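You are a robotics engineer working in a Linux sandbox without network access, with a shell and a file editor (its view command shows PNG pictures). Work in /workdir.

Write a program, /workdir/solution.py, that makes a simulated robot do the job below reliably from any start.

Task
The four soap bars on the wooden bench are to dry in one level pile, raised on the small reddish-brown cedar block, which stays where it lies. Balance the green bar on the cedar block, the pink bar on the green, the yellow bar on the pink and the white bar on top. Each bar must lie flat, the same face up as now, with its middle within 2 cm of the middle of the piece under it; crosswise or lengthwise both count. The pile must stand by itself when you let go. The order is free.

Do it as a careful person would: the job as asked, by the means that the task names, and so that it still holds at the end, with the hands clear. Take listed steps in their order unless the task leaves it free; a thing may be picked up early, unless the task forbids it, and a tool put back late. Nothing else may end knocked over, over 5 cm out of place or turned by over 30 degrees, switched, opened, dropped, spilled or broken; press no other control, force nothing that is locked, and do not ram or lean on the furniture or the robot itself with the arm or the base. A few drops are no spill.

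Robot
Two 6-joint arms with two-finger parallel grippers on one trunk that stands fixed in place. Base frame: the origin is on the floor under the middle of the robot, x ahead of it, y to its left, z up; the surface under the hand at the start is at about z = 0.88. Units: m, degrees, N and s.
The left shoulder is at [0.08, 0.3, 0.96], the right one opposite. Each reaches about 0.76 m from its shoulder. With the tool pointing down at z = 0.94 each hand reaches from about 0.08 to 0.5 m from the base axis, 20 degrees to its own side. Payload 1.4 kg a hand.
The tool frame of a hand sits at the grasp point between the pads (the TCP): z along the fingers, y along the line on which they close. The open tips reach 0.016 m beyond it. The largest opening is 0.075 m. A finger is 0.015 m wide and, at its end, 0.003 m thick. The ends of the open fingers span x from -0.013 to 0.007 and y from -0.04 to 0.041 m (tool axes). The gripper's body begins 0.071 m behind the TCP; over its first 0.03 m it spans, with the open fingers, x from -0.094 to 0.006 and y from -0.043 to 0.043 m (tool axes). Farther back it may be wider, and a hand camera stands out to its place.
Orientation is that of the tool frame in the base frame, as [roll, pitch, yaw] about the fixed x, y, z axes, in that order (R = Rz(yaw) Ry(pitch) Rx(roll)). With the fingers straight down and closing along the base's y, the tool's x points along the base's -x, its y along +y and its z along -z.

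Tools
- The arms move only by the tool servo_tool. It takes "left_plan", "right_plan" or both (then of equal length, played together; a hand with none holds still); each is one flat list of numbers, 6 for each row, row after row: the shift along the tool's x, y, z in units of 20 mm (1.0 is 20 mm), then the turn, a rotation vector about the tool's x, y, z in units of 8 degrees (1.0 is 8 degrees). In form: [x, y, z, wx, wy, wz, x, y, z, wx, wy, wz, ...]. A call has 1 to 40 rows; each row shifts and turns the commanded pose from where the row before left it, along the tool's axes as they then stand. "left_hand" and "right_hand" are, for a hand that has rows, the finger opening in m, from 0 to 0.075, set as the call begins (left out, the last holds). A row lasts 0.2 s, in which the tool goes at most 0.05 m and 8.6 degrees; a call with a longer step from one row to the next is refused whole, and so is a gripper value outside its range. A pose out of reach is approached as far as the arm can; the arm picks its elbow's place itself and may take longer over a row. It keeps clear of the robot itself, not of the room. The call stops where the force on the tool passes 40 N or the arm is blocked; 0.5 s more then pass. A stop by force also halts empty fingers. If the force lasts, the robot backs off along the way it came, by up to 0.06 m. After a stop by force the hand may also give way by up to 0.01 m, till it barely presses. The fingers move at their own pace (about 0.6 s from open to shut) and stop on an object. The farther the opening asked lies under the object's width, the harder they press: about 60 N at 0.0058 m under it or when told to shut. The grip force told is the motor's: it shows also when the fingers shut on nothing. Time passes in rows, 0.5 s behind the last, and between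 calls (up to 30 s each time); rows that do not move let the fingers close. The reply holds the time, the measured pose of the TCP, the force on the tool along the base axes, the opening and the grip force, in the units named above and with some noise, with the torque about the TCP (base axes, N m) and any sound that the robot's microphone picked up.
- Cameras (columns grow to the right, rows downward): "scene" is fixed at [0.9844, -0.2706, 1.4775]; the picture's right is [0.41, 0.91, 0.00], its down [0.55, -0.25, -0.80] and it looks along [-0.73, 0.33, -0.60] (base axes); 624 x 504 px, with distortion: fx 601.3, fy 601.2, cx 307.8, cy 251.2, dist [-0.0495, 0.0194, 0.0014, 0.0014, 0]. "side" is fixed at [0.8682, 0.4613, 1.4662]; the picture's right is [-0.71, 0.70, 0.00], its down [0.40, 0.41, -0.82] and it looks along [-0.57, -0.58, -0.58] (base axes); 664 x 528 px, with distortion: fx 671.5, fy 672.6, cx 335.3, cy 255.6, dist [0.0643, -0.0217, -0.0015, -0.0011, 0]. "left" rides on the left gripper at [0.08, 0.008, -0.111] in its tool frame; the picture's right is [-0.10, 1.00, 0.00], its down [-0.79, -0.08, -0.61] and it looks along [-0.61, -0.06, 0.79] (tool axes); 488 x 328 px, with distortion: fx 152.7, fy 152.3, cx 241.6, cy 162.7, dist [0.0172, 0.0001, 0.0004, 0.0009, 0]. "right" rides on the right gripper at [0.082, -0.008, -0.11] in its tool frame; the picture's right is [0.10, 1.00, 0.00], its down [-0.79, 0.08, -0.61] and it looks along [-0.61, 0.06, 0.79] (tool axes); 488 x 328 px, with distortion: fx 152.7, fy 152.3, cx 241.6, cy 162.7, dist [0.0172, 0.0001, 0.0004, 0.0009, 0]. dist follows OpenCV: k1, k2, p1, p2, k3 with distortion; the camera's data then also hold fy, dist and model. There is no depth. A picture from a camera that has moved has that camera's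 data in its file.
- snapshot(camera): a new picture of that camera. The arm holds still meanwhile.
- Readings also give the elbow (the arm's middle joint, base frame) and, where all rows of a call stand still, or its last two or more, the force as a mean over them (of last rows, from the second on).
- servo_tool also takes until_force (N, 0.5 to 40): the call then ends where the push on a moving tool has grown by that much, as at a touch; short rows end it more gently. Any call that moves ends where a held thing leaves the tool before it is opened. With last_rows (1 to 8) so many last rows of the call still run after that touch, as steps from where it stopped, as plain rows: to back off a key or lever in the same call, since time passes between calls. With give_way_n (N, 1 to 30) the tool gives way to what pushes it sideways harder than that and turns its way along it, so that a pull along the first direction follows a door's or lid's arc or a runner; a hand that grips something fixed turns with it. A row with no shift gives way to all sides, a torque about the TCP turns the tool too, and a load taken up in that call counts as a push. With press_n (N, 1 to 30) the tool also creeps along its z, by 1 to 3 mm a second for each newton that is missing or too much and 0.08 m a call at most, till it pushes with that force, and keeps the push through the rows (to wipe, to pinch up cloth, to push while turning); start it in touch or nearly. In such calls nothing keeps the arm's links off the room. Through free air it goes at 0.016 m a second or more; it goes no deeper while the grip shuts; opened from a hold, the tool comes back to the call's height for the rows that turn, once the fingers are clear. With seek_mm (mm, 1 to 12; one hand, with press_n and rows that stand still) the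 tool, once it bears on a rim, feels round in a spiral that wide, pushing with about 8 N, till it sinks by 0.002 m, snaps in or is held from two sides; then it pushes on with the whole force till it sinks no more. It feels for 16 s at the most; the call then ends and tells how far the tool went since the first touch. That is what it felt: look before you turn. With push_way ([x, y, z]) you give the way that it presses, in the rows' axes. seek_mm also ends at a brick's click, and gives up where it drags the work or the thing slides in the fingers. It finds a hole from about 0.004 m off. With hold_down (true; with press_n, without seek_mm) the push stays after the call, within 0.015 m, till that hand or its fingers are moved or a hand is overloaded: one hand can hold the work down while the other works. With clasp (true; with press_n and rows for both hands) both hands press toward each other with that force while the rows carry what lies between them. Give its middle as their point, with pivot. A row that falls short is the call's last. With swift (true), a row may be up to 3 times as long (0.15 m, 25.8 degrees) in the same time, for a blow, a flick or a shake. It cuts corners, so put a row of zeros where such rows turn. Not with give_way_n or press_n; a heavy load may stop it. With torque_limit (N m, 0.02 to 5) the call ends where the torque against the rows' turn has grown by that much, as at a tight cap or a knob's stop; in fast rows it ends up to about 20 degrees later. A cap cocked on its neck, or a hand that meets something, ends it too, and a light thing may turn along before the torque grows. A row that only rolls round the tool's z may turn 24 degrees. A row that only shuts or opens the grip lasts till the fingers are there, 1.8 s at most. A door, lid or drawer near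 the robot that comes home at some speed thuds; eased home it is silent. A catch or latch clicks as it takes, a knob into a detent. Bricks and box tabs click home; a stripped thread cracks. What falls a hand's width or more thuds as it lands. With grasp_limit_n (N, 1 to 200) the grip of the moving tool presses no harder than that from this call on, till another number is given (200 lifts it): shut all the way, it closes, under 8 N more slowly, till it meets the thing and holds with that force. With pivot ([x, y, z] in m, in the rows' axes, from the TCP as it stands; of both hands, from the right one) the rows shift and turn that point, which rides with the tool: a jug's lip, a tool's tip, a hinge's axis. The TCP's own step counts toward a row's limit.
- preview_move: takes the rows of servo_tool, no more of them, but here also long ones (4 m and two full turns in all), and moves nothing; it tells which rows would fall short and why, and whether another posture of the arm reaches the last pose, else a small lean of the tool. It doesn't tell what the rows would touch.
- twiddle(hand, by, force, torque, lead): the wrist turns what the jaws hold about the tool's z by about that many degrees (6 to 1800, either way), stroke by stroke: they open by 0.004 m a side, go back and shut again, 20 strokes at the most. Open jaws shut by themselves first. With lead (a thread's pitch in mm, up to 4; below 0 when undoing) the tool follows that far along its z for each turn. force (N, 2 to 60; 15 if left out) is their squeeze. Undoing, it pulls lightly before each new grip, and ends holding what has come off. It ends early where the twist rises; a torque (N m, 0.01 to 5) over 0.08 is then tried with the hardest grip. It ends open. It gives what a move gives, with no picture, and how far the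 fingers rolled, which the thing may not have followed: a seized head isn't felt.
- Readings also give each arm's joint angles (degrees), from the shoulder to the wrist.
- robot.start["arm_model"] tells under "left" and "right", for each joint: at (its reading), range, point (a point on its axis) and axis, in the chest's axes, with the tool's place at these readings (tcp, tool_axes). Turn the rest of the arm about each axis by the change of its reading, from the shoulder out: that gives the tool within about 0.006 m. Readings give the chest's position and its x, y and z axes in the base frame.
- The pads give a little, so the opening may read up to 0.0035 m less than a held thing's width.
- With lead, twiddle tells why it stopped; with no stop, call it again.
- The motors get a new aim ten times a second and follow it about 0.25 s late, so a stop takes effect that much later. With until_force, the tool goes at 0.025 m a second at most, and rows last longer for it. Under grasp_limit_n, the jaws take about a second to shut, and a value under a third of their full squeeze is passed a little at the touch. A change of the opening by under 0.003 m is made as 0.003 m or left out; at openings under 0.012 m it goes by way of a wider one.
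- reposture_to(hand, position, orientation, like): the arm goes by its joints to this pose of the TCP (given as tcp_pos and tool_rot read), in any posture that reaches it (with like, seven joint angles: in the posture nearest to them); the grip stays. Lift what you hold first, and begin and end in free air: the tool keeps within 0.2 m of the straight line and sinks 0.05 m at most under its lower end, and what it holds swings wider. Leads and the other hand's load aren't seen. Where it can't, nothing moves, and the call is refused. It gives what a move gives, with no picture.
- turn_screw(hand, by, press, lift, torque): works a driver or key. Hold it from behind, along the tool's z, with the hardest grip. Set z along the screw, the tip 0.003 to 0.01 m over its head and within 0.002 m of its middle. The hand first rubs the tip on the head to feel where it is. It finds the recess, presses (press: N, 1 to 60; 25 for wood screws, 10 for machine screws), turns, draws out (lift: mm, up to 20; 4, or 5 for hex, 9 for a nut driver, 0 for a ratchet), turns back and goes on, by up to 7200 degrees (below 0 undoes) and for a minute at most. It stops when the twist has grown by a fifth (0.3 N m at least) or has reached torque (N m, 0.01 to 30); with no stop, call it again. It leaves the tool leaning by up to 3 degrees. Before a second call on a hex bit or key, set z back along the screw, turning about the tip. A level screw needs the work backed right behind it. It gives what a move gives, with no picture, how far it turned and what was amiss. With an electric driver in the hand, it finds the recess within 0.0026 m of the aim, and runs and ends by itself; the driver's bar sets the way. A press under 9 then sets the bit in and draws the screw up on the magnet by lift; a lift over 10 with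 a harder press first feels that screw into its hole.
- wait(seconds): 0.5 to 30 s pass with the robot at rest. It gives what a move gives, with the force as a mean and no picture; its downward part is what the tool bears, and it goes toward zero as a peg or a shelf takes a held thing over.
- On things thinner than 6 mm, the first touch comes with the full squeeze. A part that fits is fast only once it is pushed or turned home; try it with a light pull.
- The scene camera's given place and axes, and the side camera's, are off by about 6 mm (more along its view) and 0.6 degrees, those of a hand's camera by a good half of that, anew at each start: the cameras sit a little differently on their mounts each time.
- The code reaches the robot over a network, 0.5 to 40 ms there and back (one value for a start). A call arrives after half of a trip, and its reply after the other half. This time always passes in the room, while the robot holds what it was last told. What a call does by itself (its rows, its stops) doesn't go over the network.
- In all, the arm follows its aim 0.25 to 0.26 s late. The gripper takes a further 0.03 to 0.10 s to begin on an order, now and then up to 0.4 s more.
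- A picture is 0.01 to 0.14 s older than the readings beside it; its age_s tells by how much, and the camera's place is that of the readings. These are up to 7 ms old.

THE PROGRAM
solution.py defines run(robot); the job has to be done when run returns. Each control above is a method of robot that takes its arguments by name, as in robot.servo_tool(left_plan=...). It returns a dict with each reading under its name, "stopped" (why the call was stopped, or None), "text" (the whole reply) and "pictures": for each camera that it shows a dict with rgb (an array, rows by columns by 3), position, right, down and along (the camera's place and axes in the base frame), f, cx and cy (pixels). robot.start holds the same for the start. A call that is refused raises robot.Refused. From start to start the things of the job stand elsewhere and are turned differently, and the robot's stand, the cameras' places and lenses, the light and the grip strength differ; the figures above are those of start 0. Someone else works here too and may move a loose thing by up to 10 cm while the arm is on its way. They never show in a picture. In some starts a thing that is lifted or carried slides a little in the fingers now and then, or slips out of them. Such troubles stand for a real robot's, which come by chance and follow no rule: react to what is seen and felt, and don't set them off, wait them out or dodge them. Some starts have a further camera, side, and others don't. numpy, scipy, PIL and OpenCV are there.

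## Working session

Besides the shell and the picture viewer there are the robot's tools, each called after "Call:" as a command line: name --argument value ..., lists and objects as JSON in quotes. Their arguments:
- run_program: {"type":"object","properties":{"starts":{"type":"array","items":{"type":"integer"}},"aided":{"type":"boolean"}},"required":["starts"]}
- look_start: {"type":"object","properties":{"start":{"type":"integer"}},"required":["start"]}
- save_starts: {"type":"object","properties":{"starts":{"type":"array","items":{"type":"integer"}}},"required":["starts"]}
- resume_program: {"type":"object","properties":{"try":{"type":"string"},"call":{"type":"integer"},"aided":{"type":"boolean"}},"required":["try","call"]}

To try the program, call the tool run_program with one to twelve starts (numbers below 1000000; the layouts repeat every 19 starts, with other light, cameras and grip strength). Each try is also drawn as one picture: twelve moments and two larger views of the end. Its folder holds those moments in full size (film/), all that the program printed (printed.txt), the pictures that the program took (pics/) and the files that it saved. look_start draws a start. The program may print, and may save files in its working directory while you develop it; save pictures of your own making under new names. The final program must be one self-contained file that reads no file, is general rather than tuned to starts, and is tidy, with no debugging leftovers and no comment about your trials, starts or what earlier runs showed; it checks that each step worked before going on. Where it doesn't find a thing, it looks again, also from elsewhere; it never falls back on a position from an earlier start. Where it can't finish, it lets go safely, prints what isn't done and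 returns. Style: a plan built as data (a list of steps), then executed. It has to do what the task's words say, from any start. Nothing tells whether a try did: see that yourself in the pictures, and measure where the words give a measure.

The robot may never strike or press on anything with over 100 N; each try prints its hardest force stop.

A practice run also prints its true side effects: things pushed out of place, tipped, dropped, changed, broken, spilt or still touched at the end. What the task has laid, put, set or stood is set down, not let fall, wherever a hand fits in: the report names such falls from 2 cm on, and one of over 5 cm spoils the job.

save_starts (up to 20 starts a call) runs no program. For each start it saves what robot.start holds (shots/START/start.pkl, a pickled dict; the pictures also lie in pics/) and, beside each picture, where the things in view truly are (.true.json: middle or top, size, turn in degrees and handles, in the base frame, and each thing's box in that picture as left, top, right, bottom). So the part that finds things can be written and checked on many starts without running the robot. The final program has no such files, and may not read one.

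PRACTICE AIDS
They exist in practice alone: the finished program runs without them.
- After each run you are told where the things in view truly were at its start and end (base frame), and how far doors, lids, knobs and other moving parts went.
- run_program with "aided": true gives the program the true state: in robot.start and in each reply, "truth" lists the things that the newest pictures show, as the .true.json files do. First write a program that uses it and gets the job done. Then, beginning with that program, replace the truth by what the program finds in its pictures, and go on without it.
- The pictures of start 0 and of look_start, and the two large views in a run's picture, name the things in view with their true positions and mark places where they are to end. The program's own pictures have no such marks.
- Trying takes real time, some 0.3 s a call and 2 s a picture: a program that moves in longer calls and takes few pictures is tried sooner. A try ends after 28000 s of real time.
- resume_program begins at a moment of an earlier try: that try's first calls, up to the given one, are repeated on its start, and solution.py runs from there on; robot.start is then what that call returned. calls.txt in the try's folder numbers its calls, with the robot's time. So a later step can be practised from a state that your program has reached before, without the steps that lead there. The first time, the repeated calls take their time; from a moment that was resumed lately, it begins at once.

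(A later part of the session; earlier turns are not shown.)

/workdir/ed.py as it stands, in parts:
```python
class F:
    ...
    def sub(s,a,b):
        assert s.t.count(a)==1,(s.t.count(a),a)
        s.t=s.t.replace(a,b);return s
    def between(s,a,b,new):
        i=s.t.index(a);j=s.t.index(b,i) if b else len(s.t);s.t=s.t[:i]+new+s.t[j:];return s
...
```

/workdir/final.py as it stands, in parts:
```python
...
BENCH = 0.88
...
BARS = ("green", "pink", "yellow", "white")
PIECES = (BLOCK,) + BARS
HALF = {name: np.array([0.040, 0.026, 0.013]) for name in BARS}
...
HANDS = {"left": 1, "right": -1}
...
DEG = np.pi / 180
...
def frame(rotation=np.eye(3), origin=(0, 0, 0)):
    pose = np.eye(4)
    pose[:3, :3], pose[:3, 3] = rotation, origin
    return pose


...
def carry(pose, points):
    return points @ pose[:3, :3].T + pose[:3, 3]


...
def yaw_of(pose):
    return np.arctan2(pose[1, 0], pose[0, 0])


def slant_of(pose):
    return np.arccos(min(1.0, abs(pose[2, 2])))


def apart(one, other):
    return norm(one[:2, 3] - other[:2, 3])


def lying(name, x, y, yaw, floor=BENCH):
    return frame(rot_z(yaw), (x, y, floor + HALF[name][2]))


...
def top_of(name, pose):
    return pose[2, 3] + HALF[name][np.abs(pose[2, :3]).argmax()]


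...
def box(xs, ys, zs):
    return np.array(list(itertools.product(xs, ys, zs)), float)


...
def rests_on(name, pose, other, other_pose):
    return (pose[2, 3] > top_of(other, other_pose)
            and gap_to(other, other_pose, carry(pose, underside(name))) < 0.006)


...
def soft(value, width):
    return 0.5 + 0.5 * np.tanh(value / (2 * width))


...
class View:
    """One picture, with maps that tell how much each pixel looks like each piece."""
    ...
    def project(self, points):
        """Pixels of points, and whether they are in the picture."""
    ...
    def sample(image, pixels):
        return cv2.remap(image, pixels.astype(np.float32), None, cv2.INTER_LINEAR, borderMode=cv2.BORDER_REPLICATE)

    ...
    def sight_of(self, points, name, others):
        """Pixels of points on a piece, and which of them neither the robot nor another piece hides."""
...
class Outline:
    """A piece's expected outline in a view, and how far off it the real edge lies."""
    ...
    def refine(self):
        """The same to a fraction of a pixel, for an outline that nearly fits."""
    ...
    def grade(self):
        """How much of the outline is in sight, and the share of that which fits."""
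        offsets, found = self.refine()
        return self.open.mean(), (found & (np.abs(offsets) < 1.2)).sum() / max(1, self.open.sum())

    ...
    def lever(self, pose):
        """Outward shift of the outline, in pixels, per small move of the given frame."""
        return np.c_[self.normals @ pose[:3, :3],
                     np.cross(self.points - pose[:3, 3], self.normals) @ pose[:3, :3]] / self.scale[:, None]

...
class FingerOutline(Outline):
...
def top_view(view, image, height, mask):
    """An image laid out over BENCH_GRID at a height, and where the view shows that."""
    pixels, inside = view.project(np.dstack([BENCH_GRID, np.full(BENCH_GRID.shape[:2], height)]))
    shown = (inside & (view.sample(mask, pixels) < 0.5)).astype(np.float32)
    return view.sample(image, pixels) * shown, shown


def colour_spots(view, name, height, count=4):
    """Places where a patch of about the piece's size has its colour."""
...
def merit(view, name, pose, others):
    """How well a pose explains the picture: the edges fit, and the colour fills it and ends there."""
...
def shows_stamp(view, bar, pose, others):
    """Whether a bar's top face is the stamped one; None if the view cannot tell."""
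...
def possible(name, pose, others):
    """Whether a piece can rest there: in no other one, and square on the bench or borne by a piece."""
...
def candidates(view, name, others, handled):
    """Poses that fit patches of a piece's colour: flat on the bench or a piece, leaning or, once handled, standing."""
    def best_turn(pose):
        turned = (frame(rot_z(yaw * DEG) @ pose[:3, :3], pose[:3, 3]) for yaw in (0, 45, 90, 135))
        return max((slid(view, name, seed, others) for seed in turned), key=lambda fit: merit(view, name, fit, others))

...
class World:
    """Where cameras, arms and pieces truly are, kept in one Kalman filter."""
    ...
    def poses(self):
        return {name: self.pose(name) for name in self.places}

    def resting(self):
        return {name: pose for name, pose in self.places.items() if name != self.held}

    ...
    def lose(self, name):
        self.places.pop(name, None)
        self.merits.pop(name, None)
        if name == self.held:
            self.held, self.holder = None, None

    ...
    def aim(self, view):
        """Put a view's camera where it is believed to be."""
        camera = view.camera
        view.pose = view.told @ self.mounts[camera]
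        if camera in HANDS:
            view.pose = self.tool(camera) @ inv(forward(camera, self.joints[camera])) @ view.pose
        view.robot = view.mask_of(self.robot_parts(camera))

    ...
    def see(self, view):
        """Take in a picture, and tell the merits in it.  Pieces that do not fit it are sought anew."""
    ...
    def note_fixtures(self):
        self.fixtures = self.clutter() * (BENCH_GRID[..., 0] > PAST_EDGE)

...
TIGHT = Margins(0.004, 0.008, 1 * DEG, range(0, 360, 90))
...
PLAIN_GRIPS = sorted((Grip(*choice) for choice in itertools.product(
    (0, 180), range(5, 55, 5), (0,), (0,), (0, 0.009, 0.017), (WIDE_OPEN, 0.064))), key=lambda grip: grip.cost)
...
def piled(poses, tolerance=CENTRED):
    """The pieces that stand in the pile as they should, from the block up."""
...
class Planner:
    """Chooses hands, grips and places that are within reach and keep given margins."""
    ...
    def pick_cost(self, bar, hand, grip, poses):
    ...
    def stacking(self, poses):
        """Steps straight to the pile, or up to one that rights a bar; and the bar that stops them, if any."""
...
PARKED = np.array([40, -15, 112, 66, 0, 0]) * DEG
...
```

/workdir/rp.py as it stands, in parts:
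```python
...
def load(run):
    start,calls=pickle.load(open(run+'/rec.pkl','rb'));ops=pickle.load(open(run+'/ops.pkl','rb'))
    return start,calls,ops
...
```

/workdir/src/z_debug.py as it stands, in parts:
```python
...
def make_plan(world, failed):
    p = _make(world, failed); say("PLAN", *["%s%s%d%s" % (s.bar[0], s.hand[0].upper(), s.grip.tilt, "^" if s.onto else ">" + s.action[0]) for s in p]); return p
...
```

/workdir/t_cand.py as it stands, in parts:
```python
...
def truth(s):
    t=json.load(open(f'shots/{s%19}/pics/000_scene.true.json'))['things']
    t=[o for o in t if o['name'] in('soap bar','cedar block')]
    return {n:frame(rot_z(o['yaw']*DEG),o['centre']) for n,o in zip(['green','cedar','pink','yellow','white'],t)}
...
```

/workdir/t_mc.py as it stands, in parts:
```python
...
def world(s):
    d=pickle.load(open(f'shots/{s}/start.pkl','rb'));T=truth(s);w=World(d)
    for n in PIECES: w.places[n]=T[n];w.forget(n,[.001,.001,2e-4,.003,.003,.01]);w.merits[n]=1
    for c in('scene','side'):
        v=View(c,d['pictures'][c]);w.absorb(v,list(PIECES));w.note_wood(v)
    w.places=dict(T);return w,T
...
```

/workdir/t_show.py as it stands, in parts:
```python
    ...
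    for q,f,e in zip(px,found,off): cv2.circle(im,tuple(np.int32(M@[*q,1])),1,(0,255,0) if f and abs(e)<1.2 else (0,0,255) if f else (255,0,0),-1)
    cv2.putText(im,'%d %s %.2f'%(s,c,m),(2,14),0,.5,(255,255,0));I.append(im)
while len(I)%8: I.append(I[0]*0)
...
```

View /workdir/m.png

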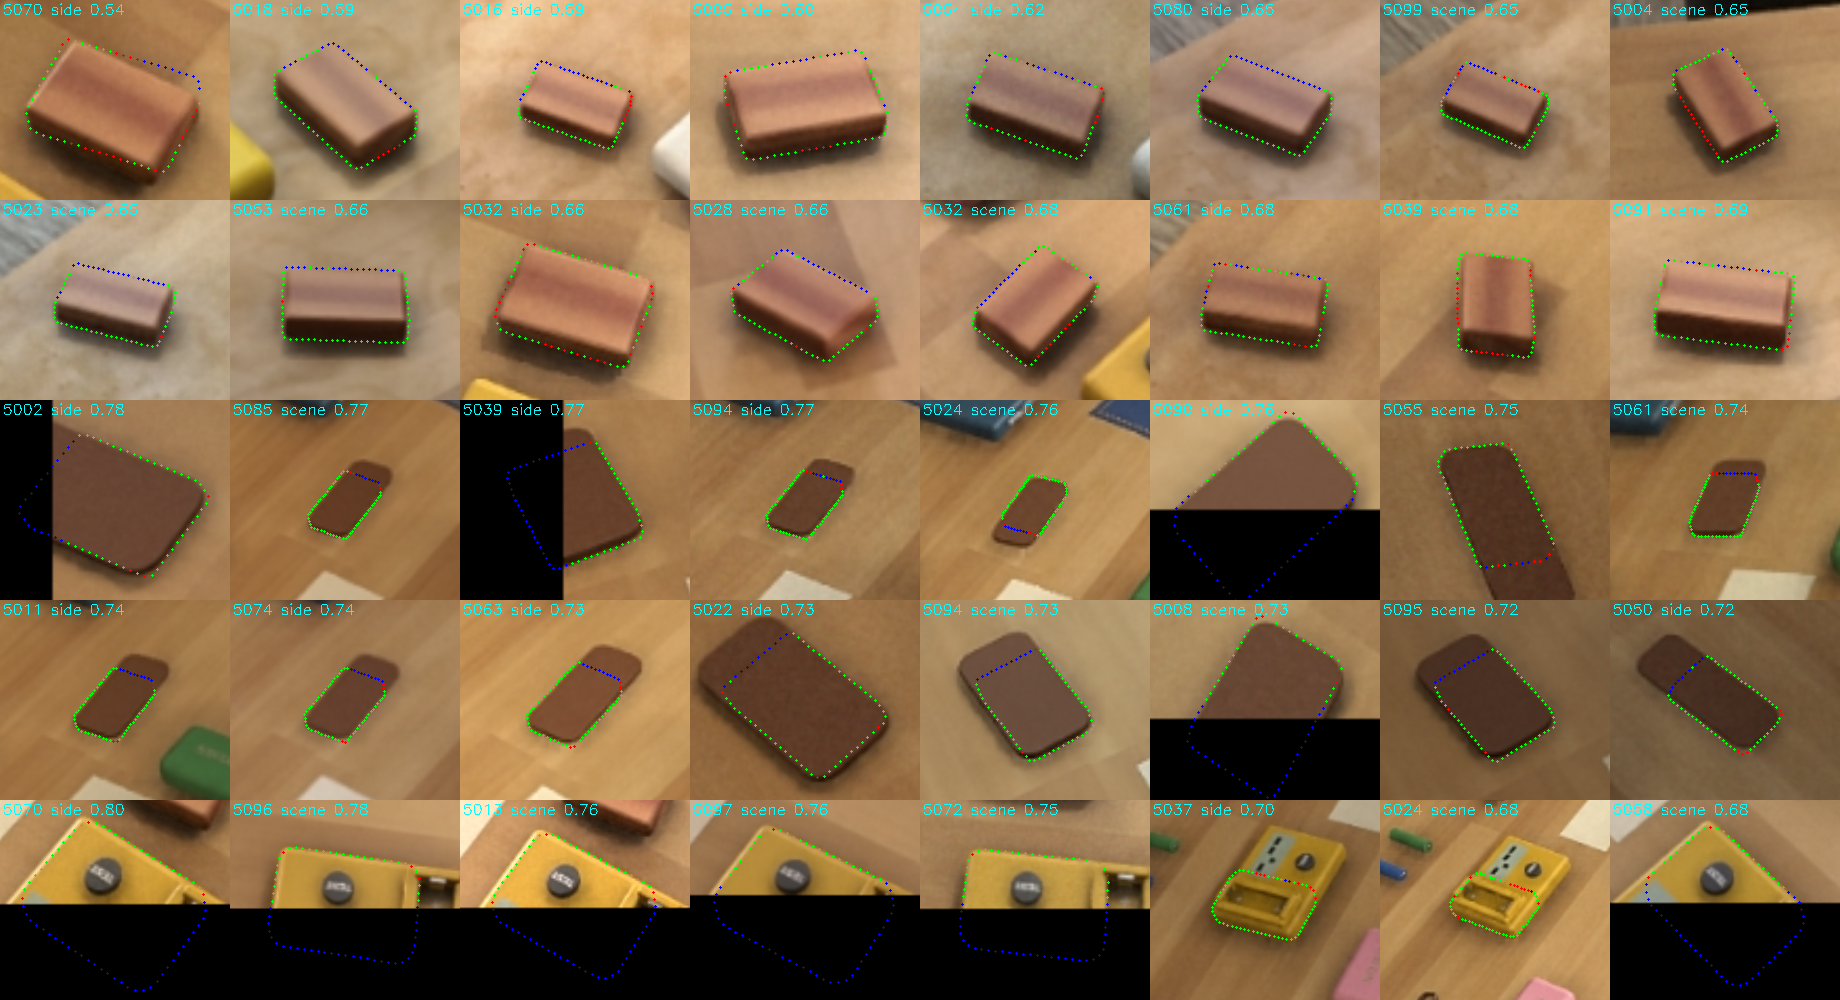

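```bash
cd /workdir; cat > t_rel.py <<'E'
import sys,pickle,cv2,numpy as np
from final import *
def relief(view,name,pose,others,inset):
    o=Outline(view,name,pose,others);low=o.open&(o.normals[:,2]<-0.25)
    if low.sum()<6: return np.nan,np.nan
    face=carry(pose, box(*(np.linspace(-0.7, 0.7, 5) * half for half in HALF[name][:2]), HALF[name][2:]))
    px,sh=view.sight_of(face,name,others)
    if sh.sum()<8: return np.nan,np.nan
    L=view.tones[...,2]*4
    top=np.median(view.sample(L,px[sh][None]))
    foot=view.sample(L,view.project(o.points[low]-inset*o.normals[low])[0][None])[0]
    return top-np.median(foot),top
if __name__=='__main__':
    R=pickle.load(open('cand.pkl','rb'));out=[];key=None
    for s,c,n,p,m,near,yaw in R:
        if m<.5: continue
        if key!=(s,c):
            key=(s,c);d=pickle.load(open(f'shots/{s}/start.pkl','rb'));v=View(c,d['pictures'][c]);World(d).aim(v)
        out.append((n,near,m,*[relief(v,n,p,{},i)[0] for i in(.003,.005)],relief(v,n,p,{},.004)[1],Outline(v,n,p,{}).open.mean()))
    for n in PIECES:
        for near in(True,False):
            A=np.array([o[2:] for o in out if o[:2]==(n,near)])
            if len(A):
                print(n,near,len(A),'nan',np.isnan(A[:,1]).sum(),*[(k,np.nanpercentile(A[:,i],[0,5,50,95,100]).round(2).tolist()) for k,i in(('rel3',1),('rel5',2),('top',3),('sight',4))],sep='\n     ')
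E
python t_rel.py
```

```text
cedar
     True
     206
     nan
     0
     ('rel3', [0.19, 0.42, 0.98, 1.39, 1.7])
     ('rel5', [-0.1, 0.29, 0.81, 1.3, 1.67])
     ('top', [-0.22, -0.15, -0.04, 0.07, 0.17])
     ('sight', [1.0, 1.0, 1.0, 1.0, 1.0])
cedar
     False
     205
     nan
     17
     ('rel3', [-0.06, -0.03, 0.04, 0.49, 0.75])
     ('rel5', [-0.04, -0.02, 0.02, 0.09, 0.3])
     ('top', [-0.66, -0.6, -0.53, -0.35, -0.24])
     ('sight', [0.45, 0.55, 1.0, 1.0, 1.0])
green
     True
     333
     nan
     2
     ('rel3', [0.03, 0.23, 0.62, 1.07, 1.27])
     ('rel5', [-0.05, 0.13, 0.54, 1.0, 1.17])
     ('top', [-0.56, -0.42, -0.3, -0.12, 0.19])
     ('sight', [0.62, 1.0, 1.0, 1.0, 1.0])
pink
     True
     357
     nan
     3
     ('rel3', [-0.0, 0.15, 0.69, 1.1, 1.26])
     ('rel5', [-0.04, 0.06, 0.6, 1.02, 1.14])
     ('top', [-0.14, -0.09, 0.26, 0.36, 0.41])
     ('sight', [0.5, 1.0, 1.0, 1.0, 1.0])
yellow
     True
     350
     nan
     2
     ('rel3', [0.01, 0.31, 0.7, 1.2, 1.38])
     ('rel5', [0.0, 0.26, 0.66, 1.13, 1.33])
     ('top', [-0.22, -0.11, 0.05, 0.2, 0.28])
     ('sight', [0.52, 0.81, 1.0, 1.0, 1.0])
yellow
     False
     161
     nan
     16
     ('rel3', [-0.55, -0.38, 0.38, 0.63, 0.78])
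     ('rel5', [-0.62, -0.37, 0.31, 0.58, 0.78])
     ('top', [-0.6, -0.51, -0.25, -0.04, 0.0])
     ('sight', [0.45, 0.58, 1.0, 1.0, 1.0])
white
     True
     209
     nan
     1
     ('rel3', [-0.23, 0.19, 0.82, 1.09, 1.19])
     ('rel5', [-0.31, 0.12, 0.69, 1.0, 1.12])
     ('top', [-0.37, 0.11, 0.49, 0.62, 0.64])
     ('sight', [0.61, 0.91, 1.0, 1.0, 1.0])
white
     False
     132
     nan
     19
     ('rel3', [-0.21, -0.03, 0.01, 0.51, 0.84])
     ('rel5', [-0.29, -0.04, 0.0, 0.41, 0.73])
     ('top', [-0.28, -0.1, 0.39, 0.48, 0.5])
     ('sight', [0.45, 0.49, 1.0, 1.0, 1.0])
```

```bash
cd /workdir; cat > t_88.py <<'E'
import t_mc,json,cv2,time
from t_mc import *
np.set_printoptions(precision=3,suppress=True,linewidth=200)
w,T=world(5)
T.update(cedar=lying('cedar',.527,-.023,-62*DEG),green=lying('green',.527,-.022,-153*DEG,.896),pink=lying('pink',.525,-.023,-64*DEG,.922),yellow=lying('yellow',.505,.011,-159*DEG,.948))
w.places=dict(T)
t0=time.time();print(*map(show,make_plan(w,[])),time.time()-t0)
print('rests',[(a,b) for a in T for b in T if a!=b and rests_on(a,T[a],b,T[b])],piled(T))
P=Planner(w,TIGHT);print(min(P.pick_cost('yellow',h,g,T) for h in HANDS for g in PLAIN_GRIPS),P.stacking(T))
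d='runs/029_start88260/pics/'
I=[cv2.resize(cv2.imread(d+f),(624,500)) for f in ('119_scene.png','120_side.png')]
cv2.imwrite('m.png',np.hstack(I))
E
python t_88.py; cat runs/029_start88260/printed.txt; tail -12 runs/029_start88260/calls.txt
```

```text
yR^ wL^ 0.030960798263549805
rests [('green', 'cedar'), ('pink', 'green'), ('yellow', 'pink')] ['cedar', 'green', 'pink']
0.411981843970054 ([Step(action='pile', bar='yellow', hand='right', grip=Grip(end=180, tilt=35, lean=0, skew=0, back=0, opening=0.075), start=array([[-0.934,  0.358,  0.   ,  0.505],
       [-0.358, -0.934,  0.   ,  0.011],
       [ 0.   ,  0.   ,  1.   ,  0.961],
       [ 0.   ,  0.   ,  0.   ,  1.   ]]), goal=array([[-0.899,  0.438,  0.   ,  0.526],
       [-0.438, -0.899,  0.   , -0.023],
       [ 0.   ,  0.   ,  1.   ,  0.961],
       [ 0.   ,  0.   ,  0.   ,  1.   ]]), cost=np.float64(0.412667043608969)), Step(action='pile', bar='white', hand='left', grip=Grip(end=180, tilt=45, lean=0, skew=0, back=0, opening=0.075), start=array([[ 0.   , -1.   ,  0.   ,  0.495],
       [ 1.   ,  0.   ,  0.   ,  0.193],
       [ 0.   ,  0.   ,  1.   ,  0.893],
       [ 0.   ,  0.   ,  0.   ,  1.   ]]), goal=array([[-0.438, -0.899,  0.   ,  0.526],
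       [ 0.899, -0.438,  0.   , -0.023],
       [ 0.   ,  0.   ,  1.   ,  0.987],
       [ 0.   ,  0.   ,  0.   ,  1.   ]]), cost=np.float64(1.2312722834724978))], None)
Setback: the yellow bar has slipped out.
Not in place on the pile: yellow, white.
91 128.7 s snapshot
92 131.7 s servo_tool
93 131.8 s snapshot
94 133.9 s servo_tool
95 133.9 s snapshot
96 135.8 s servo_tool
97 139.4 s servo_tool
98 141.3 s servo_tool
99 142.6 s servo_tool
100 149.0 s servo_tool
101 149.0 s snapshot
102 149.7 s snapshot
```

View /workdir/m.png

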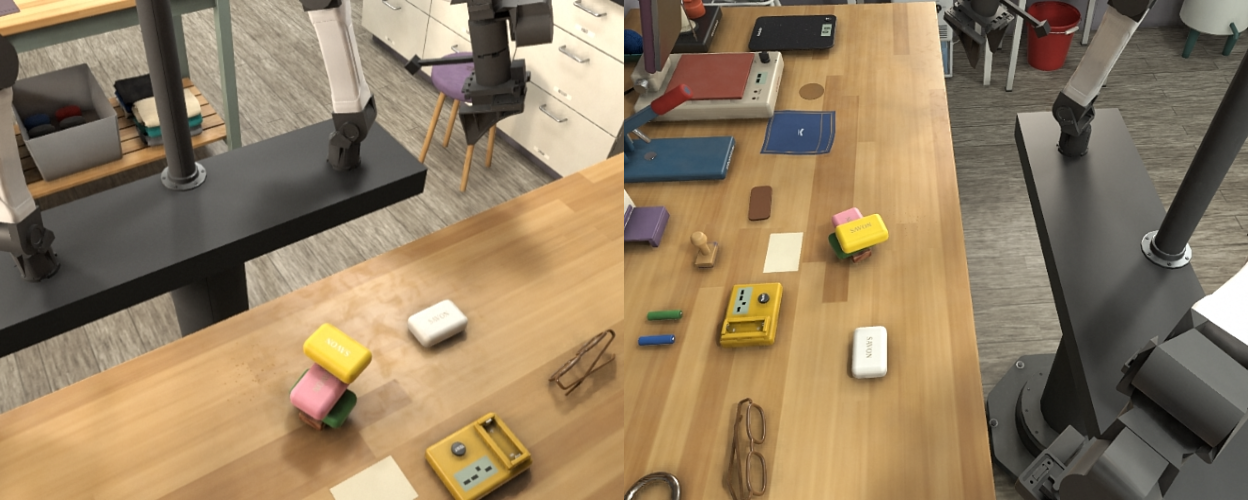

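```bash
cd /workdir; cat > t_88.py <<'E'
import t_mc,json,cv2,time
from t_mc import *
np.set_printoptions(precision=3,suppress=True,linewidth=200)
w,T=world(88260)
T.update(cedar=lying('cedar',.527,-.023,-62*DEG),green=lying('green',.527,-.022,-153*DEG,.896),pink=lying('pink',.525,-.023,-64*DEG,.922))
w.places=dict(T);w.faces={n:{} for n in T};w.first_faces={n:{} for n in BARS[:3]};w.lose('yellow');w.note_fixtures()
for h in HANDS: w.joints[h]=PARKED*(HANDS[h],1,1,1,1,1)
def pic(f):
    p=json.load(open(f+'.json'));p['rgb']=cv2.imread(f+'.png')[...,::-1];return p
for c,f in(('scene','119_scene'),('side','120_side')):
    v=View(c,pic('runs/029_start88260/pics/'+f));w.aim(v);O={n:p for n,p in w.resting().items() if n!='yellow'}
    for p in candidates(v,'yellow',O,True): print('  cand',p[:3,3],round(yaw_of(p)/DEG),round(slant_of(p)/DEG),round(merit(v,'yellow',p,w.poses()),2),possible('yellow',p,O))
    m=w.see(v);print(c,{k:round(float(x),2) for k,x in m.items()},{n:p[:3,3] for n,p in w.places.items()},round(slant_of(w.places.get('yellow',np.eye(4)))/DEG))
print(*map(show,make_plan(w,[])))
E
python t_88.py
```

```text
  cand [ 0.515 -0.014  0.961] 21 0 0.24 True
  cand [0.489 0.033 0.893] 110 0 0.6 True
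  cand [0.475 0.04  0.906] 21 90 0.5 True
  cand [0.491 0.029 0.92 ] -178 90 0.28 True
  cand [0.688 0.14  0.893] 0 0 0.44 True
  cand [0.689 0.138 0.906] 0 90 0.37 True
  cand [0.7   0.122 0.92 ] -24 90 0.28 True
  cand [0.463 0.038 0.893] 21 0 0.48 True
  cand [0.484 0.013 0.906] 21 90 0.34 True
  cand [0.472 0.007 0.92 ] 77 90 0.42 True
  cand [0.688 0.079 0.893] 0 0 0.25 True
  cand [0.695 0.066 0.906] 0 90 0.32 True
  cand [0.677 0.078 0.92 ] 136 90 0.27 True
scene {'pink': 0.57, 'white': 0.75} {'green': array([ 0.527, -0.022,  0.909]), 'cedar': array([ 0.527, -0.023,  0.888]), 'pink': array([ 0.526, -0.023,  0.935]), 'white': array([0.495, 0.193, 0.893]), 'yellow': array([0.488, 0.033, 0.893])} 0
  cand [ 0.511 -0.009  0.935] 22 0 0.68 False
  cand [ 0.505 -0.048  0.909] 120 0 0.47 False
  cand [ 0.506 -0.062  0.893] 121 0 0.5 False
  cand [ 0.501 -0.045  0.904] 112 21 0.78 False
  cand [ 0.501 -0.063  0.906] 113 90 0.26 False
  cand [ 0.526 -0.009  0.92 ] -108 90 0.55 False
  cand [0.686 0.142 0.893] -179 0 0.64 True
  cand [0.685 0.155 0.906] 1 90 0.37 True
  cand [0.672 0.155 0.92 ] -114 90 0.24 True
  cand [0.685 0.083 0.893] -1 0 0.49 True
  cand [0.675 0.09  0.906] -1 90 0.3 True
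  cand [0.658 0.124 0.92 ] -11 90 0.34 True
  cand [ 0.548 -0.016  0.893] 0 0 0.0 False
  cand [ 0.543 -0.005  0.906] 137 90 0.01 False
  cand [ 0.526 -0.01   0.92 ] 118 90 0.58 False
side {'pink': 0.2, 'white': 1.0} {'green': array([ 0.527, -0.022,  0.909]), 'cedar': array([ 0.527, -0.023,  0.888]), 'pink': array([ 0.526, -0.023,  0.935]), 'white': array([0.495, 0.193, 0.893]), 'yellow': array([0.488, 0.033, 0.893])} 0
```

```bash
cd /workdir; cat ed.py build.sh; cat > /tmp/e1.py <<'E'
from ed import F
with F('b') as b:
    b.sub('''    def grade(self):
        """How much of the outline is in sight, and the share of that which fits."""
        offsets, found = self.refine()
        return self.open.mean(), (found & (np.abs(offsets) < 1.2)).sum() / max(1, self.open.sum())
''','''    def fitting(self):
        offsets, found = self.refine()
        return found & (np.abs(offsets) < 1.2)

    def sample(self, image, pixels_out):
        """An image's values along a line that runs that many pixels outside the outline."""
        points = self.points + pixels_out * self.normals * self.scale[:, None]
        return self.view.sample(image, self.view.project(points)[0][None])[0]
''')
    b.between('''        inner, outer = (self.view.project(self.points + side * self.normals * self.scale[:, None])[0][None]''','''    def lever(self, pose):''','''        contrast = norm(self.sample(self.view.tones, -1.3) - self.sample(self.view.tones, 1.3), axis=1)
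        within = self.sample(self.view.likeness[self.name], -1.3)
        return (np.minimum(1, contrast / 0.09) * (0.5 + 0.5 * within))[self.open].sum() / max(1, self.open.sum())

''')
    b.sub('''        self.tones = np.dstack([magenta, 0.7 * warm, 0.25 * light])
''','''        self.light, self.tones = light, np.dstack([magenta, 0.7 * warm, 0.25 * light])
''')
    b.between('''def filling(view, name, pose, others):''','''def shows_stamp(''','''def on_face(view, image, name, pose, others):
    """An image's values on a piece's top face; none if the face is hidden."""
    face = carry(pose, box(*(np.linspace(-0.7, 0.7, 5) * half for half in HALF[name][:2]), HALF[name][2:]))
    pixels, shown = view.sight_of(face, name, others)
    return view.sample(image, pixels[None])[0][shown & (shown.sum() >= 8)]


def merit(view, name, pose, others):
    """How well a pose explains the picture: the edges fit, the colour fills it and ends there, and it looks solid."""
    outline = Outline(view, name, pose, others)
    if outline.open.mean() < 0.45:
        return 0.0
    fitting, foot = outline.fitting(), outline.open & (outline.normals[:, 2] < -0.25)
    colour, light = (on_face(view, image, name, pose, others) for image in (view.likeness[name], view.light))
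    filling, solid, excused = min(1, colour.mean() / 0.7) if len(colour) else 1, 1, 0
    if len(light) and foot.sum() >= 6:
        shade = np.median(light) - outline.sample(view.light, -0.004 / outline.scale[:, None])[foot]
        solid = 0.55 + 0.45 * min(1, np.percentile(np.abs(shade), 70) / 0.15)
        if name == "white":  # in the shade it takes on the colour of the bench
            excused = 0.7 * ((shade > 0.3) & ~fitting[foot]).sum()
    spill = outline.sample(view.likeness[name], 4)[outline.open].mean() * (0.9 if name in BARS[:3] else 0.4)
    sight = (0.8 + 0.2 * outline.open.mean()) * (0.6 + 0.4 * view.project(outline.points)[1].mean())
    return fitting.sum() / (outline.open.sum() - excused) * filling * solid * (1 - spill) * sight


''')
    b.between('''    for other, place in others.items() if name in BARS else ():''','''        flat = best_turn(lying(name, x, y, 0))''','''    for other, place in others.items() if name in BARS else ():
        floor = top_of(other, place)
        spots = [spot for spot in colour_spots(view, name, floor) if norm(spot - place[:2, 3]) < 0.06]
        if on_face(view, view.likeness[name], name, lying(name, *place[:2, 3], 0, floor), {}).sum() > 7:
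            spots.append(place[:2, 3])
        yield from (best_turn(lying(name, x, y, 0, floor)) for x, y in spots)
    for x, y in colour_spots(view, name, BENCH):
''')
    b.between('''def colour_spots(view, name, height, count=4):''','''    radius = 0.004''','''def colour_spots(view, name, floor, count=4):
    """Places where a patch of about the size of a piece that lies at that level has its colour."""
    emphasis, height = (0.5 + 0.5 * view.bright, 1.7) if name == "white" else (1, 1)
    likeness, _ = top_view(view, view.likeness[name] * emphasis, floor + height * HALF[name][2], view.robot)
''')
E
PYTHONPATH=. python /tmp/e1.py && ./build.sh final && python t_cand.py 5000 5100 936482 88260 && python t_88.py | grep -v "90 0\.[0-5]"
```

```text
class F:
    def __init__(s,n): s.p=__import__('glob').glob(f'/workdir/src/{n}_*.py')[0];s.t=open(s.p).read()
    def sub(s,a,b):
        assert s.t.count(a)==1,(s.t.count(a),a)
        s.t=s.t.replace(a,b);return s
    def between(s,a,b,new):
        i=s.t.index(a);j=s.t.index(b,i) if b else len(s.t);s.t=s.t[:i]+new+s.t[j:];return s
    def __enter__(s): return s
    def __exit__(s,*e):
        if e[0] is None: open(s.p,'w').write(s.t)
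#!/bin/bash
cd /workdir
cat src/[a-f]_*.py > final.py
if [ "$1" = final ]; then cp final.py solution.py; else cat final.py src/z_debug.py > solution.py; fi
python3 -c "exec(open('solution.py').read())" && wc -l solution.py
1620 solution.py
scene cedar true pct0/5/25/50 [0.65 0.68 0.74 0.84] false 75/95/100 [0.59 0.72 0.76] close: [(5002, 0.72, 0.64), (5005, 0.78, 0.69), (5009, 0.74, 0.72), (5024, 0.72, 0.76), (5028, 0.66, 0.54), (5039, 0.68, 0.65), (5061, 0.88, 0.74), (5077, 0.78, 0.66), (5081, 0.76, 0.64), (5099, 0.65, 0.55)]
scene green true pct0/5/25/50 [0.66 0.88 0.98 1.  ] false 75/95/100 [0.21 0.35 0.38] close: []
scene pink true pct0/5/25/50 [0.84 0.94 0.98 1.  ] false 75/95/100 [0.   0.17 0.33] close: []
scene yellow true pct0/5/25/50 [0.78 0.88 0.97 0.99] false 75/95/100 [0.57 0.61 0.68] close: []
scene white true pct0/5/25/50 [0.   0.46 0.87 0.94] false 75/95/100 [0.5  0.58 0.71] close: [(5020, 0.43, 0.41), (5034, 0.0, 0.53), (5053, 0.0, 0.51), (5055, 0.68, 0.54), (5072, 0.0, 0.42), (5085, 0.66, 0.54), (5091, 0.0, 0.58), (5096, 0.45, 0.38)]
side cedar true pct0/5/25/50 [0.   0.65 0.8  0.87] false 75/95/100 [0.57 0.7  0.77] close: [(5016, 0.59, 0.55), (5026, 0.84, 0.71), (5043, 0.7, 0.58), (5070, 0.0, 0.31), (5089, 0.7, 0.6), (88260, 0.7, 0.68)]
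side green true pct0/5/25/50 [0.73 0.92 0.98 1.  ] false 75/95/100 [0.14 0.35 0.36] close: []
side pink true pct0/5/25/50 [0.66 0.91 0.98 1.  ] false 75/95/100 [0.   0.06 0.22] close: []
side yellow true pct0/5/25/50 [0.   0.89 0.98 1.  ] false 75/95/100 [0.56 0.63 0.7 ] close: [(5015, 0.0, 0.56)]
side white true pct0/5/25/50 [0.   0.42 0.87 0.94] false 75/95/100 [0.48 0.59 0.72] close: [(5015, 0.0, 0.39), (5039, 0.42, 0.31), (5053, 0.0, 0.38), (5058, 0.4, 0.41), (5072, 0.0, 0.39), (5074, 0.0, 0.64), (5093, 0.43, 0.4)]
  cand [0.489 0.021 0.935] 21 0 0.67 False
  cand [0.506 0.011 0.961] 20 0 1.0 True
  cand [0.494 0.006 0.961] 20 0 0.38 True
  cand [ 0.515 -0.014  0.961] 21 0 0.24 True
  cand [0.489 0.033 0.893] 110 0 0.6 True
  cand [0.688 0.14  0.893] 0 0 0.44 True
  cand [0.463 0.038 0.893] 21 0 0.48 True
  cand [0.688 0.079 0.893] 0 0 0.23 True
scene {'white': 0.81, 'yellow': 1.0} {'green': array([ 0.527, -0.022,  0.909]), 'cedar': array([ 0.527, -0.023,  0.888]), 'pink': array([ 0.526, -0.023,  0.935]), 'white': array([0.495, 0.193, 0.893]), 'yellow': array([0.505, 0.011, 0.961])} 0
  cand [ 0.511 -0.009  0.935] 22 0 0.66 False
  cand [ 0.507 -0.016  0.935] -166 0 0.55 False
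  cand [ 0.51  -0.009  0.935] 23 0 0.68 False
  cand [ 0.505 -0.048  0.909] 120 0 0.46 False
  cand [ 0.541 -0.02   0.909] 86 0 0.03 False
  cand [ 0.505 -0.048  0.909] 120 0 0.47 False
  cand [0.506 0.011 0.961] 22 0 0.97 True
  cand [ 0.506 -0.061  0.893] 121 0 0.47 False
  cand [ 0.501 -0.045  0.904] 112 21 0.78 False
  cand [0.686 0.142 0.893] -179 0 0.66 True
  cand [0.685 0.084 0.893] -1 0 0.49 True
  cand [ 0.548 -0.016  0.893] 0 0 0.0 False
side {'white': 1.0, 'yellow': 0.95} {'green': array([ 0.527, -0.022,  0.909]), 'cedar': array([ 0.527, -0.023,  0.888]), 'pink': array([ 0.526, -0.023,  0.935]), 'white': array([0.495, 0.193, 0.893]), 'yellow': array([0.505, 0.011, 0.961])} 0
yR^ wL^
```

```bash
cd /workdir; cat > t_miss.py <<'E'
import sys,pickle,cv2,numpy as np
from final import *
from t_cand import truth
R=pickle.load(open('cand.pkl','rb'));n=sys.argv[1];I=[]
keys=sorted({r[:2] for r in R})
for s,c in keys:
    T=truth(s)[n];m=max([r[4] for r in R if r[:3]==(s,c,n) and r[5] and r[6]],default=0)
    if m>float(sys.argv[2]): continue
    d=pickle.load(open(f'shots/{s}/start.pkl','rb'));v=View(c,d['pictures'][c]);World(d).aim(v)
    mm=v.project(T[None,:3,3])[0][0];z=1.6;M=np.float32([[z,0,115-z*mm[0]],[0,z,105-z*mm[1]]])
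    ims=[cv2.warpAffine(np.ascontiguousarray(x).astype(np.uint8),M,(230,200)) for x in(d['pictures'][c]['rgb'][...,::-1],np.dstack([v.likeness[n]*255]*2+[v.likeness[n]*v.bright*255]))]
    for r in R:
        if r[:3]==(s,c,n) and r[5]:
            for q in v.project(Outline(v,n,r[3],{}).points)[0]: cv2.circle(ims[0],tuple(np.int32(M@[*q,1])),1,(0,255,0),-1)
    for sp in colour_spots(v,n,BENCH): cv2.circle(ims[1],tuple(np.int32(M@[*v.project(np.array([[*sp,.9]]))[0][0],1])),4,(0,0,255),-1)
    cv2.putText(ims[0],'%d %s %.2f'%(s,c,m),(2,14),0,.5,(255,255,0));I+=ims
I=I[:40]
while len(I)%8: I.append(I[0]*0)
cv2.imwrite('m.png',np.vstack([np.hstack(I[i:i+8]) for i in range(0,len(I),8)]))
E
python t_miss.py white 0.6
```

```text
(no output)
```

View /workdir/m.png

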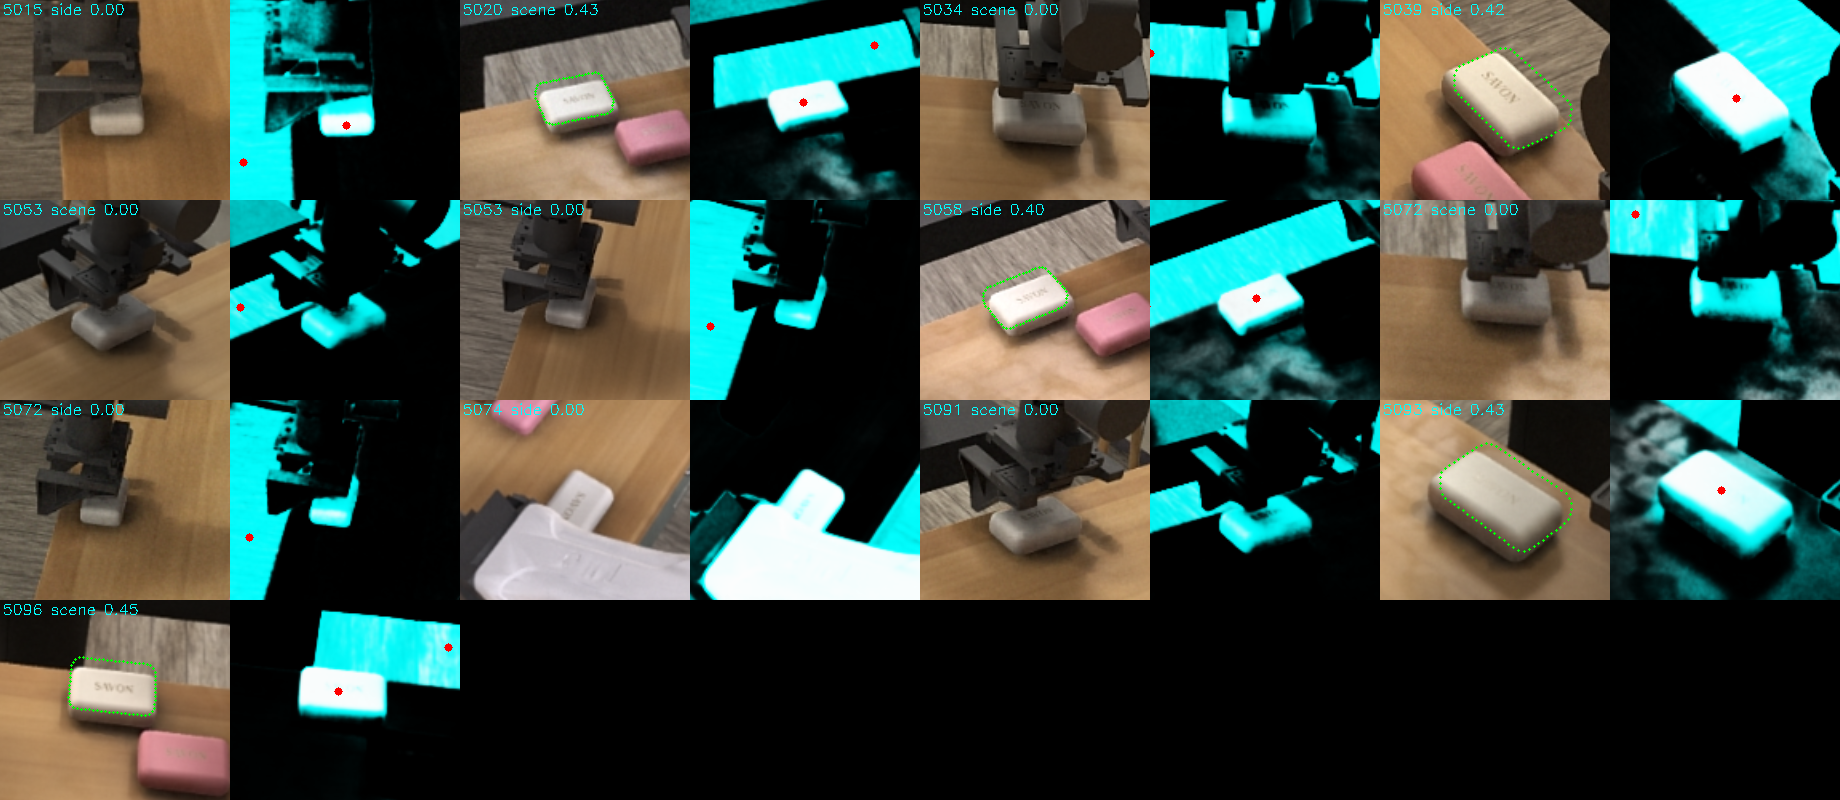

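```bash
cd /workdir; cat > /tmp/e2.py <<'E'
from ed import F
with F('b') as b:
    b.sub('''        pixels, self.open = view.sight_of(self.points, name, others)
''','''        pixels, self.open = view.sight_of(self.points, name, others)
        self.foot = self.open & (self.normals[:, 2] < -0.25)
''')
    b.sub('''    fitting, foot = outline.fitting(), outline.open & (outline.normals[:, 2] < -0.25)
''','''    fitting, foot = outline.fitting(), outline.foot
''')
    b.sub('''outline.sample(view.light, -0.004 / outline.scale[:, None])[foot]
        solid = 0.55 + 0.45 * min(1, np.percentile(np.abs(shade), 70) / 0.15)''','''outline.sample(view.light, -0.005 / outline.scale[:, None])[foot]
        solid = 0.55 + 0.45 * min(1, np.median(np.abs(shade)) / 0.15)''')
    b.sub('''        total = np.cumsum(self.view.sample(self.view.likeness[self.name], pixels), 1)
''','''        total = np.cumsum(self.view.sample(self.view.patches[self.name], pixels), 1)
''')
    b.sub('''        self.bright = soft(light - 0.2, 0.08)
''','''        self.patches = {**self.likeness, "white": self.likeness["white"] * (0.5 + 0.5 * soft(light - 0.2, 0.08))}
''')
    b.sub('''    emphasis, height = (0.5 + 0.5 * view.bright, 1.7) if name == "white" else (1, 1)
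    likeness, _ = top_view(view, view.likeness[name] * emphasis, floor + height * HALF[name][2], view.robot)
''','''    height = floor + HALF[name][2] * (1.7 if name == "white" else 1)
    likeness, _ = top_view(view, view.patches[name], height, view.robot)
''')
E
PYTHONPATH=. python /tmp/e2.py && ./build.sh final && python t_cand.py 5000 5100 936482 88260 | grep -E "white|cedar"
```

```text
1621 solution.py
scene cedar true pct0/5/25/50 [0.65 0.68 0.74 0.84] false 75/95/100 [0.48 0.59 0.67] close: [(5028, 0.66, 0.54), (5039, 0.68, 0.65), (5077, 0.78, 0.66), (5099, 0.65, 0.55)]
scene white true pct0/5/25/50 [0.   0.63 0.87 0.94] false 75/95/100 [0.47 0.55 0.61] close: [(5034, 0.0, 0.53), (5053, 0.0, 0.42), (5055, 0.63, 0.53), (5072, 0.0, 0.42), (5085, 0.55, 0.52), (5091, 0.0, 0.58)]
side cedar true pct0/5/25/50 [0.   0.65 0.8  0.87] false 75/95/100 [0.44 0.55 0.62] close: [(5016, 0.59, 0.55), (5070, 0.0, 0.31), (5089, 0.7, 0.57)]
side white true pct0/5/25/50 [0.   0.59 0.85 0.93] false 75/95/100 [0.45 0.56 0.7 ] close: [(5015, 0.0, 0.39), (5053, 0.0, 0.34), (5063, 0.59, 0.45), (5072, 0.0, 0.41), (5074, 0.0, 0.53)]
```

```bash
cd /workdir; cat > t_rel.py <<'E'
import sys,pickle,cv2,numpy as np
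from final import *
def measures(view,name,pose,others):
    o=Outline(view,name,pose,others);top=on_face(view,view.light,name,pose,others)
    if o.foot.sum()<6 or not len(top): return None
    t=np.median(top);fit=o.fitting()
    S={i:np.abs(t-o.sample(view.light,-i*.001/o.scale[:,None])) for i in(3,4,5,7)}
    return dict(med5=np.median(S[5][o.foot]),p70_5=np.percentile(S[5][o.foot],70),p85_5=np.percentile(S[5][o.foot],85),p70_7=np.percentile(S[7][o.foot],70),p85_7=np.percentile(S[7][o.foot],85),all4=np.percentile(S[4][o.open],70),all5=np.percentile(S[5][o.open],80),med4=np.median(S[4][o.foot]),mean=np.minimum(S[5],.3)[o.foot].mean())
R=pickle.load(open('cand.pkl','rb'));out=[];key=None
for s,c,n,p,m,near,yaw in R:
    if m<.36 or near and (not yaw or m<.54) or n not in('white','cedar'): continue
    if not near and apart(p,frame(origin=(.657,-.075,0) if n=='white' else (.69,-.2,0)))>(.04 if n=='white' else .09): continue
    if key!=(s,c):
        key=(s,c);d=pickle.load(open(f'shots/{s}/start.pkl','rb'));v=View(c,d['pictures'][c]);World(d).aim(v)
    M=measures(v,n,p,{})
    if M: out.append((n,near,M))
for n in('white','cedar'):
    for k in out[0][2]:
        t,f=([o[2][k] for o in out if o[:2]==(n,near)] for near in(True,False))
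        print(n,k,len(t),np.percentile(t,[0,1,3,10]).round(2),len(f),np.percentile(f,[50,90,97,100]).round(2))
E
python t_rel.py
```

```text
white med5 209 [0.01 0.03 0.1  0.27] 35 [0.03 0.35 0.5  0.6 ]
white p70_5 209 [0.02 0.07 0.27 0.35] 35 [0.03 0.39 0.57 0.68]
white p85_5 209 [0.03 0.1  0.29 0.39] 35 [0.04 0.4  0.59 0.83]
white p70_7 209 [0.05 0.07 0.16 0.23] 35 [0.03 0.35 0.6  0.66]
white p85_7 209 [0.07 0.08 0.18 0.27] 35 [0.04 0.36 0.61 0.79]
white all4 209 [0.04 0.07 0.09 0.23] 35 [0.03 0.34 0.54 0.57]
white all5 209 [0.05 0.08 0.21 0.29] 35 [0.04 0.37 0.57 0.61]
white med4 209 [0.01 0.05 0.13 0.31] 35 [0.03 0.37 0.51 0.59]
white mean 209 [0.02 0.06 0.15 0.22] 35 [0.03 0.26 0.3  0.3 ]
cedar med5 205 [0.11 0.23 0.29 0.41] 147 [0.04 0.16 0.35 0.49]
cedar p70_5 205 [0.27 0.31 0.34 0.51] 147 [0.06 0.2  0.43 0.5 ]
cedar p85_5 205 [0.33 0.35 0.4  0.56] 147 [0.1  0.29 0.48 0.56]
cedar p70_7 205 [0.04 0.06 0.09 0.2 ] 147 [0.02 0.04 0.36 0.48]
cedar p85_7 205 [0.05 0.07 0.15 0.26] 147 [0.02 0.06 0.43 0.52]
cedar all4 205 [0.09 0.11 0.14 0.19] 147 [0.03 0.09 0.2  0.47]
cedar all5 205 [0.21 0.24 0.28 0.41] 147 [0.04 0.14 0.37 0.5 ]
cedar med4 205 [0.04 0.31 0.35 0.5 ] 147 [0.1  0.3  0.46 0.57]
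cedar mean 205 [0.16 0.19 0.2  0.25] 147 [0.06 0.17 0.28 0.3 ]
```

```bash
cd /workdir; cat t_rp.py; ls -d runs/*/rec.pkl | wc -l; ls runs/*/rec.pkl | cut -d/ -f2 | tr '\n' ' '; grep -n "merits" src/*.py | grep -v z_debug
```

```text
import sys,rp,final as S,numpy as np,time
from multiprocessing import Pool
np.set_printoptions(precision=0,suppress=True,linewidth=200)
skip=('side',) if sys.argv[1]=='noside' else ()
def one(run):
    out=[];t0=time.process_time();f=S.World.forget;ev=[]
    def g(self,k,s):
        if k in S.PIECES: ev.append(k)
        f(self,k,s)
    S.World.forget=g
    for i,w,v in rp.replay(S,run,skip):
        old=w.poses();ev.clear();m=w.see(v)
        if i==6: w.note_fixtures();out.append('[%s]'%' '.join('%.2f'%w.merits.get(n,-1) for n in S.PIECES))
        if i>2:
            for n in ev: out.append('%d%s:%s%s%.2f'%(i,v.camera[:2],n[0],'(new)' if n not in old else '(%.0f)'%(1e3*S.norm(old[n][:3,3]-w.pose(n)[:3,3])),m.get(n,-1))+('T%.0f'%(S.slant_of(w.pose(n))/S.DEG) if S.slant_of(w.pose(n))>.05 else ''))
    S.World.forget=f
    P=w.poses();c=P['cedar'][:3,3]
    return '%s %.0fs '%(run.split('start')[1],time.process_time()-t0)+' '.join(out)+' | '+' '.join(str((P[n][:3,3]-c)[:2]*1e3) for n in S.BARS if n in P)
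if __name__=='__main__':
    import cv2;cv2.setNumThreads(1)
    with Pool(2) as p:
        for s in p.imap(one,sys.argv[2:]): print(s,flush=True)
54
005_start0 006_start0 009_start0 010_start1 010_start2 010_start3 010_start4 010_start5 010_start6 011_start10 011_start11 011_start12 011_start13 011_start14 011_start15 011_start16 011_start17 011_start18 011_start7 011_start8 011_start9 012_start12 012_start16 012_start20 012_start25 012_start26 012_start27 012_start36 012_start4 013_start12 013_start16 013_start23 013_start24 013_start26 013_start33 013_start37 014_start12 014_start16 014_start24 014_start37 015_start37 016_start37 017_start24 018_start33 019_start33 020_start37 021_start33 022_start24 023_start21 023_start22 023_start28 023_start29 027_start903377 028_start903377 src/b_see.py:5:SEEN, FAIR, SURE = 0.3, 0.55, 0.78  # merits of a fit to a picture
src/c_world.py:22:        self.merits = {}  # the best that each piece has fitted a picture where it is now
src/c_world.py:101:        self.merits[name] = 1.0
src/c_world.py:116:        self.merits.pop(name, None)
src/c_world.py:202:        return self.merits.get(name, 0) >= level or any(self.trusted(other, level) for other in self.load_on(name))
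src/c_world.py:207:            self.merits[name] = 0.0
src/c_world.py:218:        poses, merits = self.poses(), {}
src/c_world.py:222:                merits[name] = merit(view, name, pose, poses)
src/c_world.py:223:        return merits
src/c_world.py:231:        return SURE if self.load_on(name) else max(FAIR, self.merits[name] + 0.1, (present or 0) + 0.2)
src/c_world.py:259:        """Take in a picture, and tell the merits in it.  Pieces that do not fit it are sought anew."""
src/c_world.py:268:        merits = trial.judge(view)
src/c_world.py:269:        needs = {name: self.needed(name, merits.get(name)) for name in PIECES if name != self.held}
src/c_world.py:277:                self.places[name], trial.places[name], self.merits[name] = pose, pose, needed - 0.1
src/c_world.py:281:        merits = self.judge(view)
src/c_world.py:282:        for name, score in merits.items():
src/c_world.py:283:            self.merits[name] = max(self.merits[name], score)
src/c_world.py:289:        return merits
```

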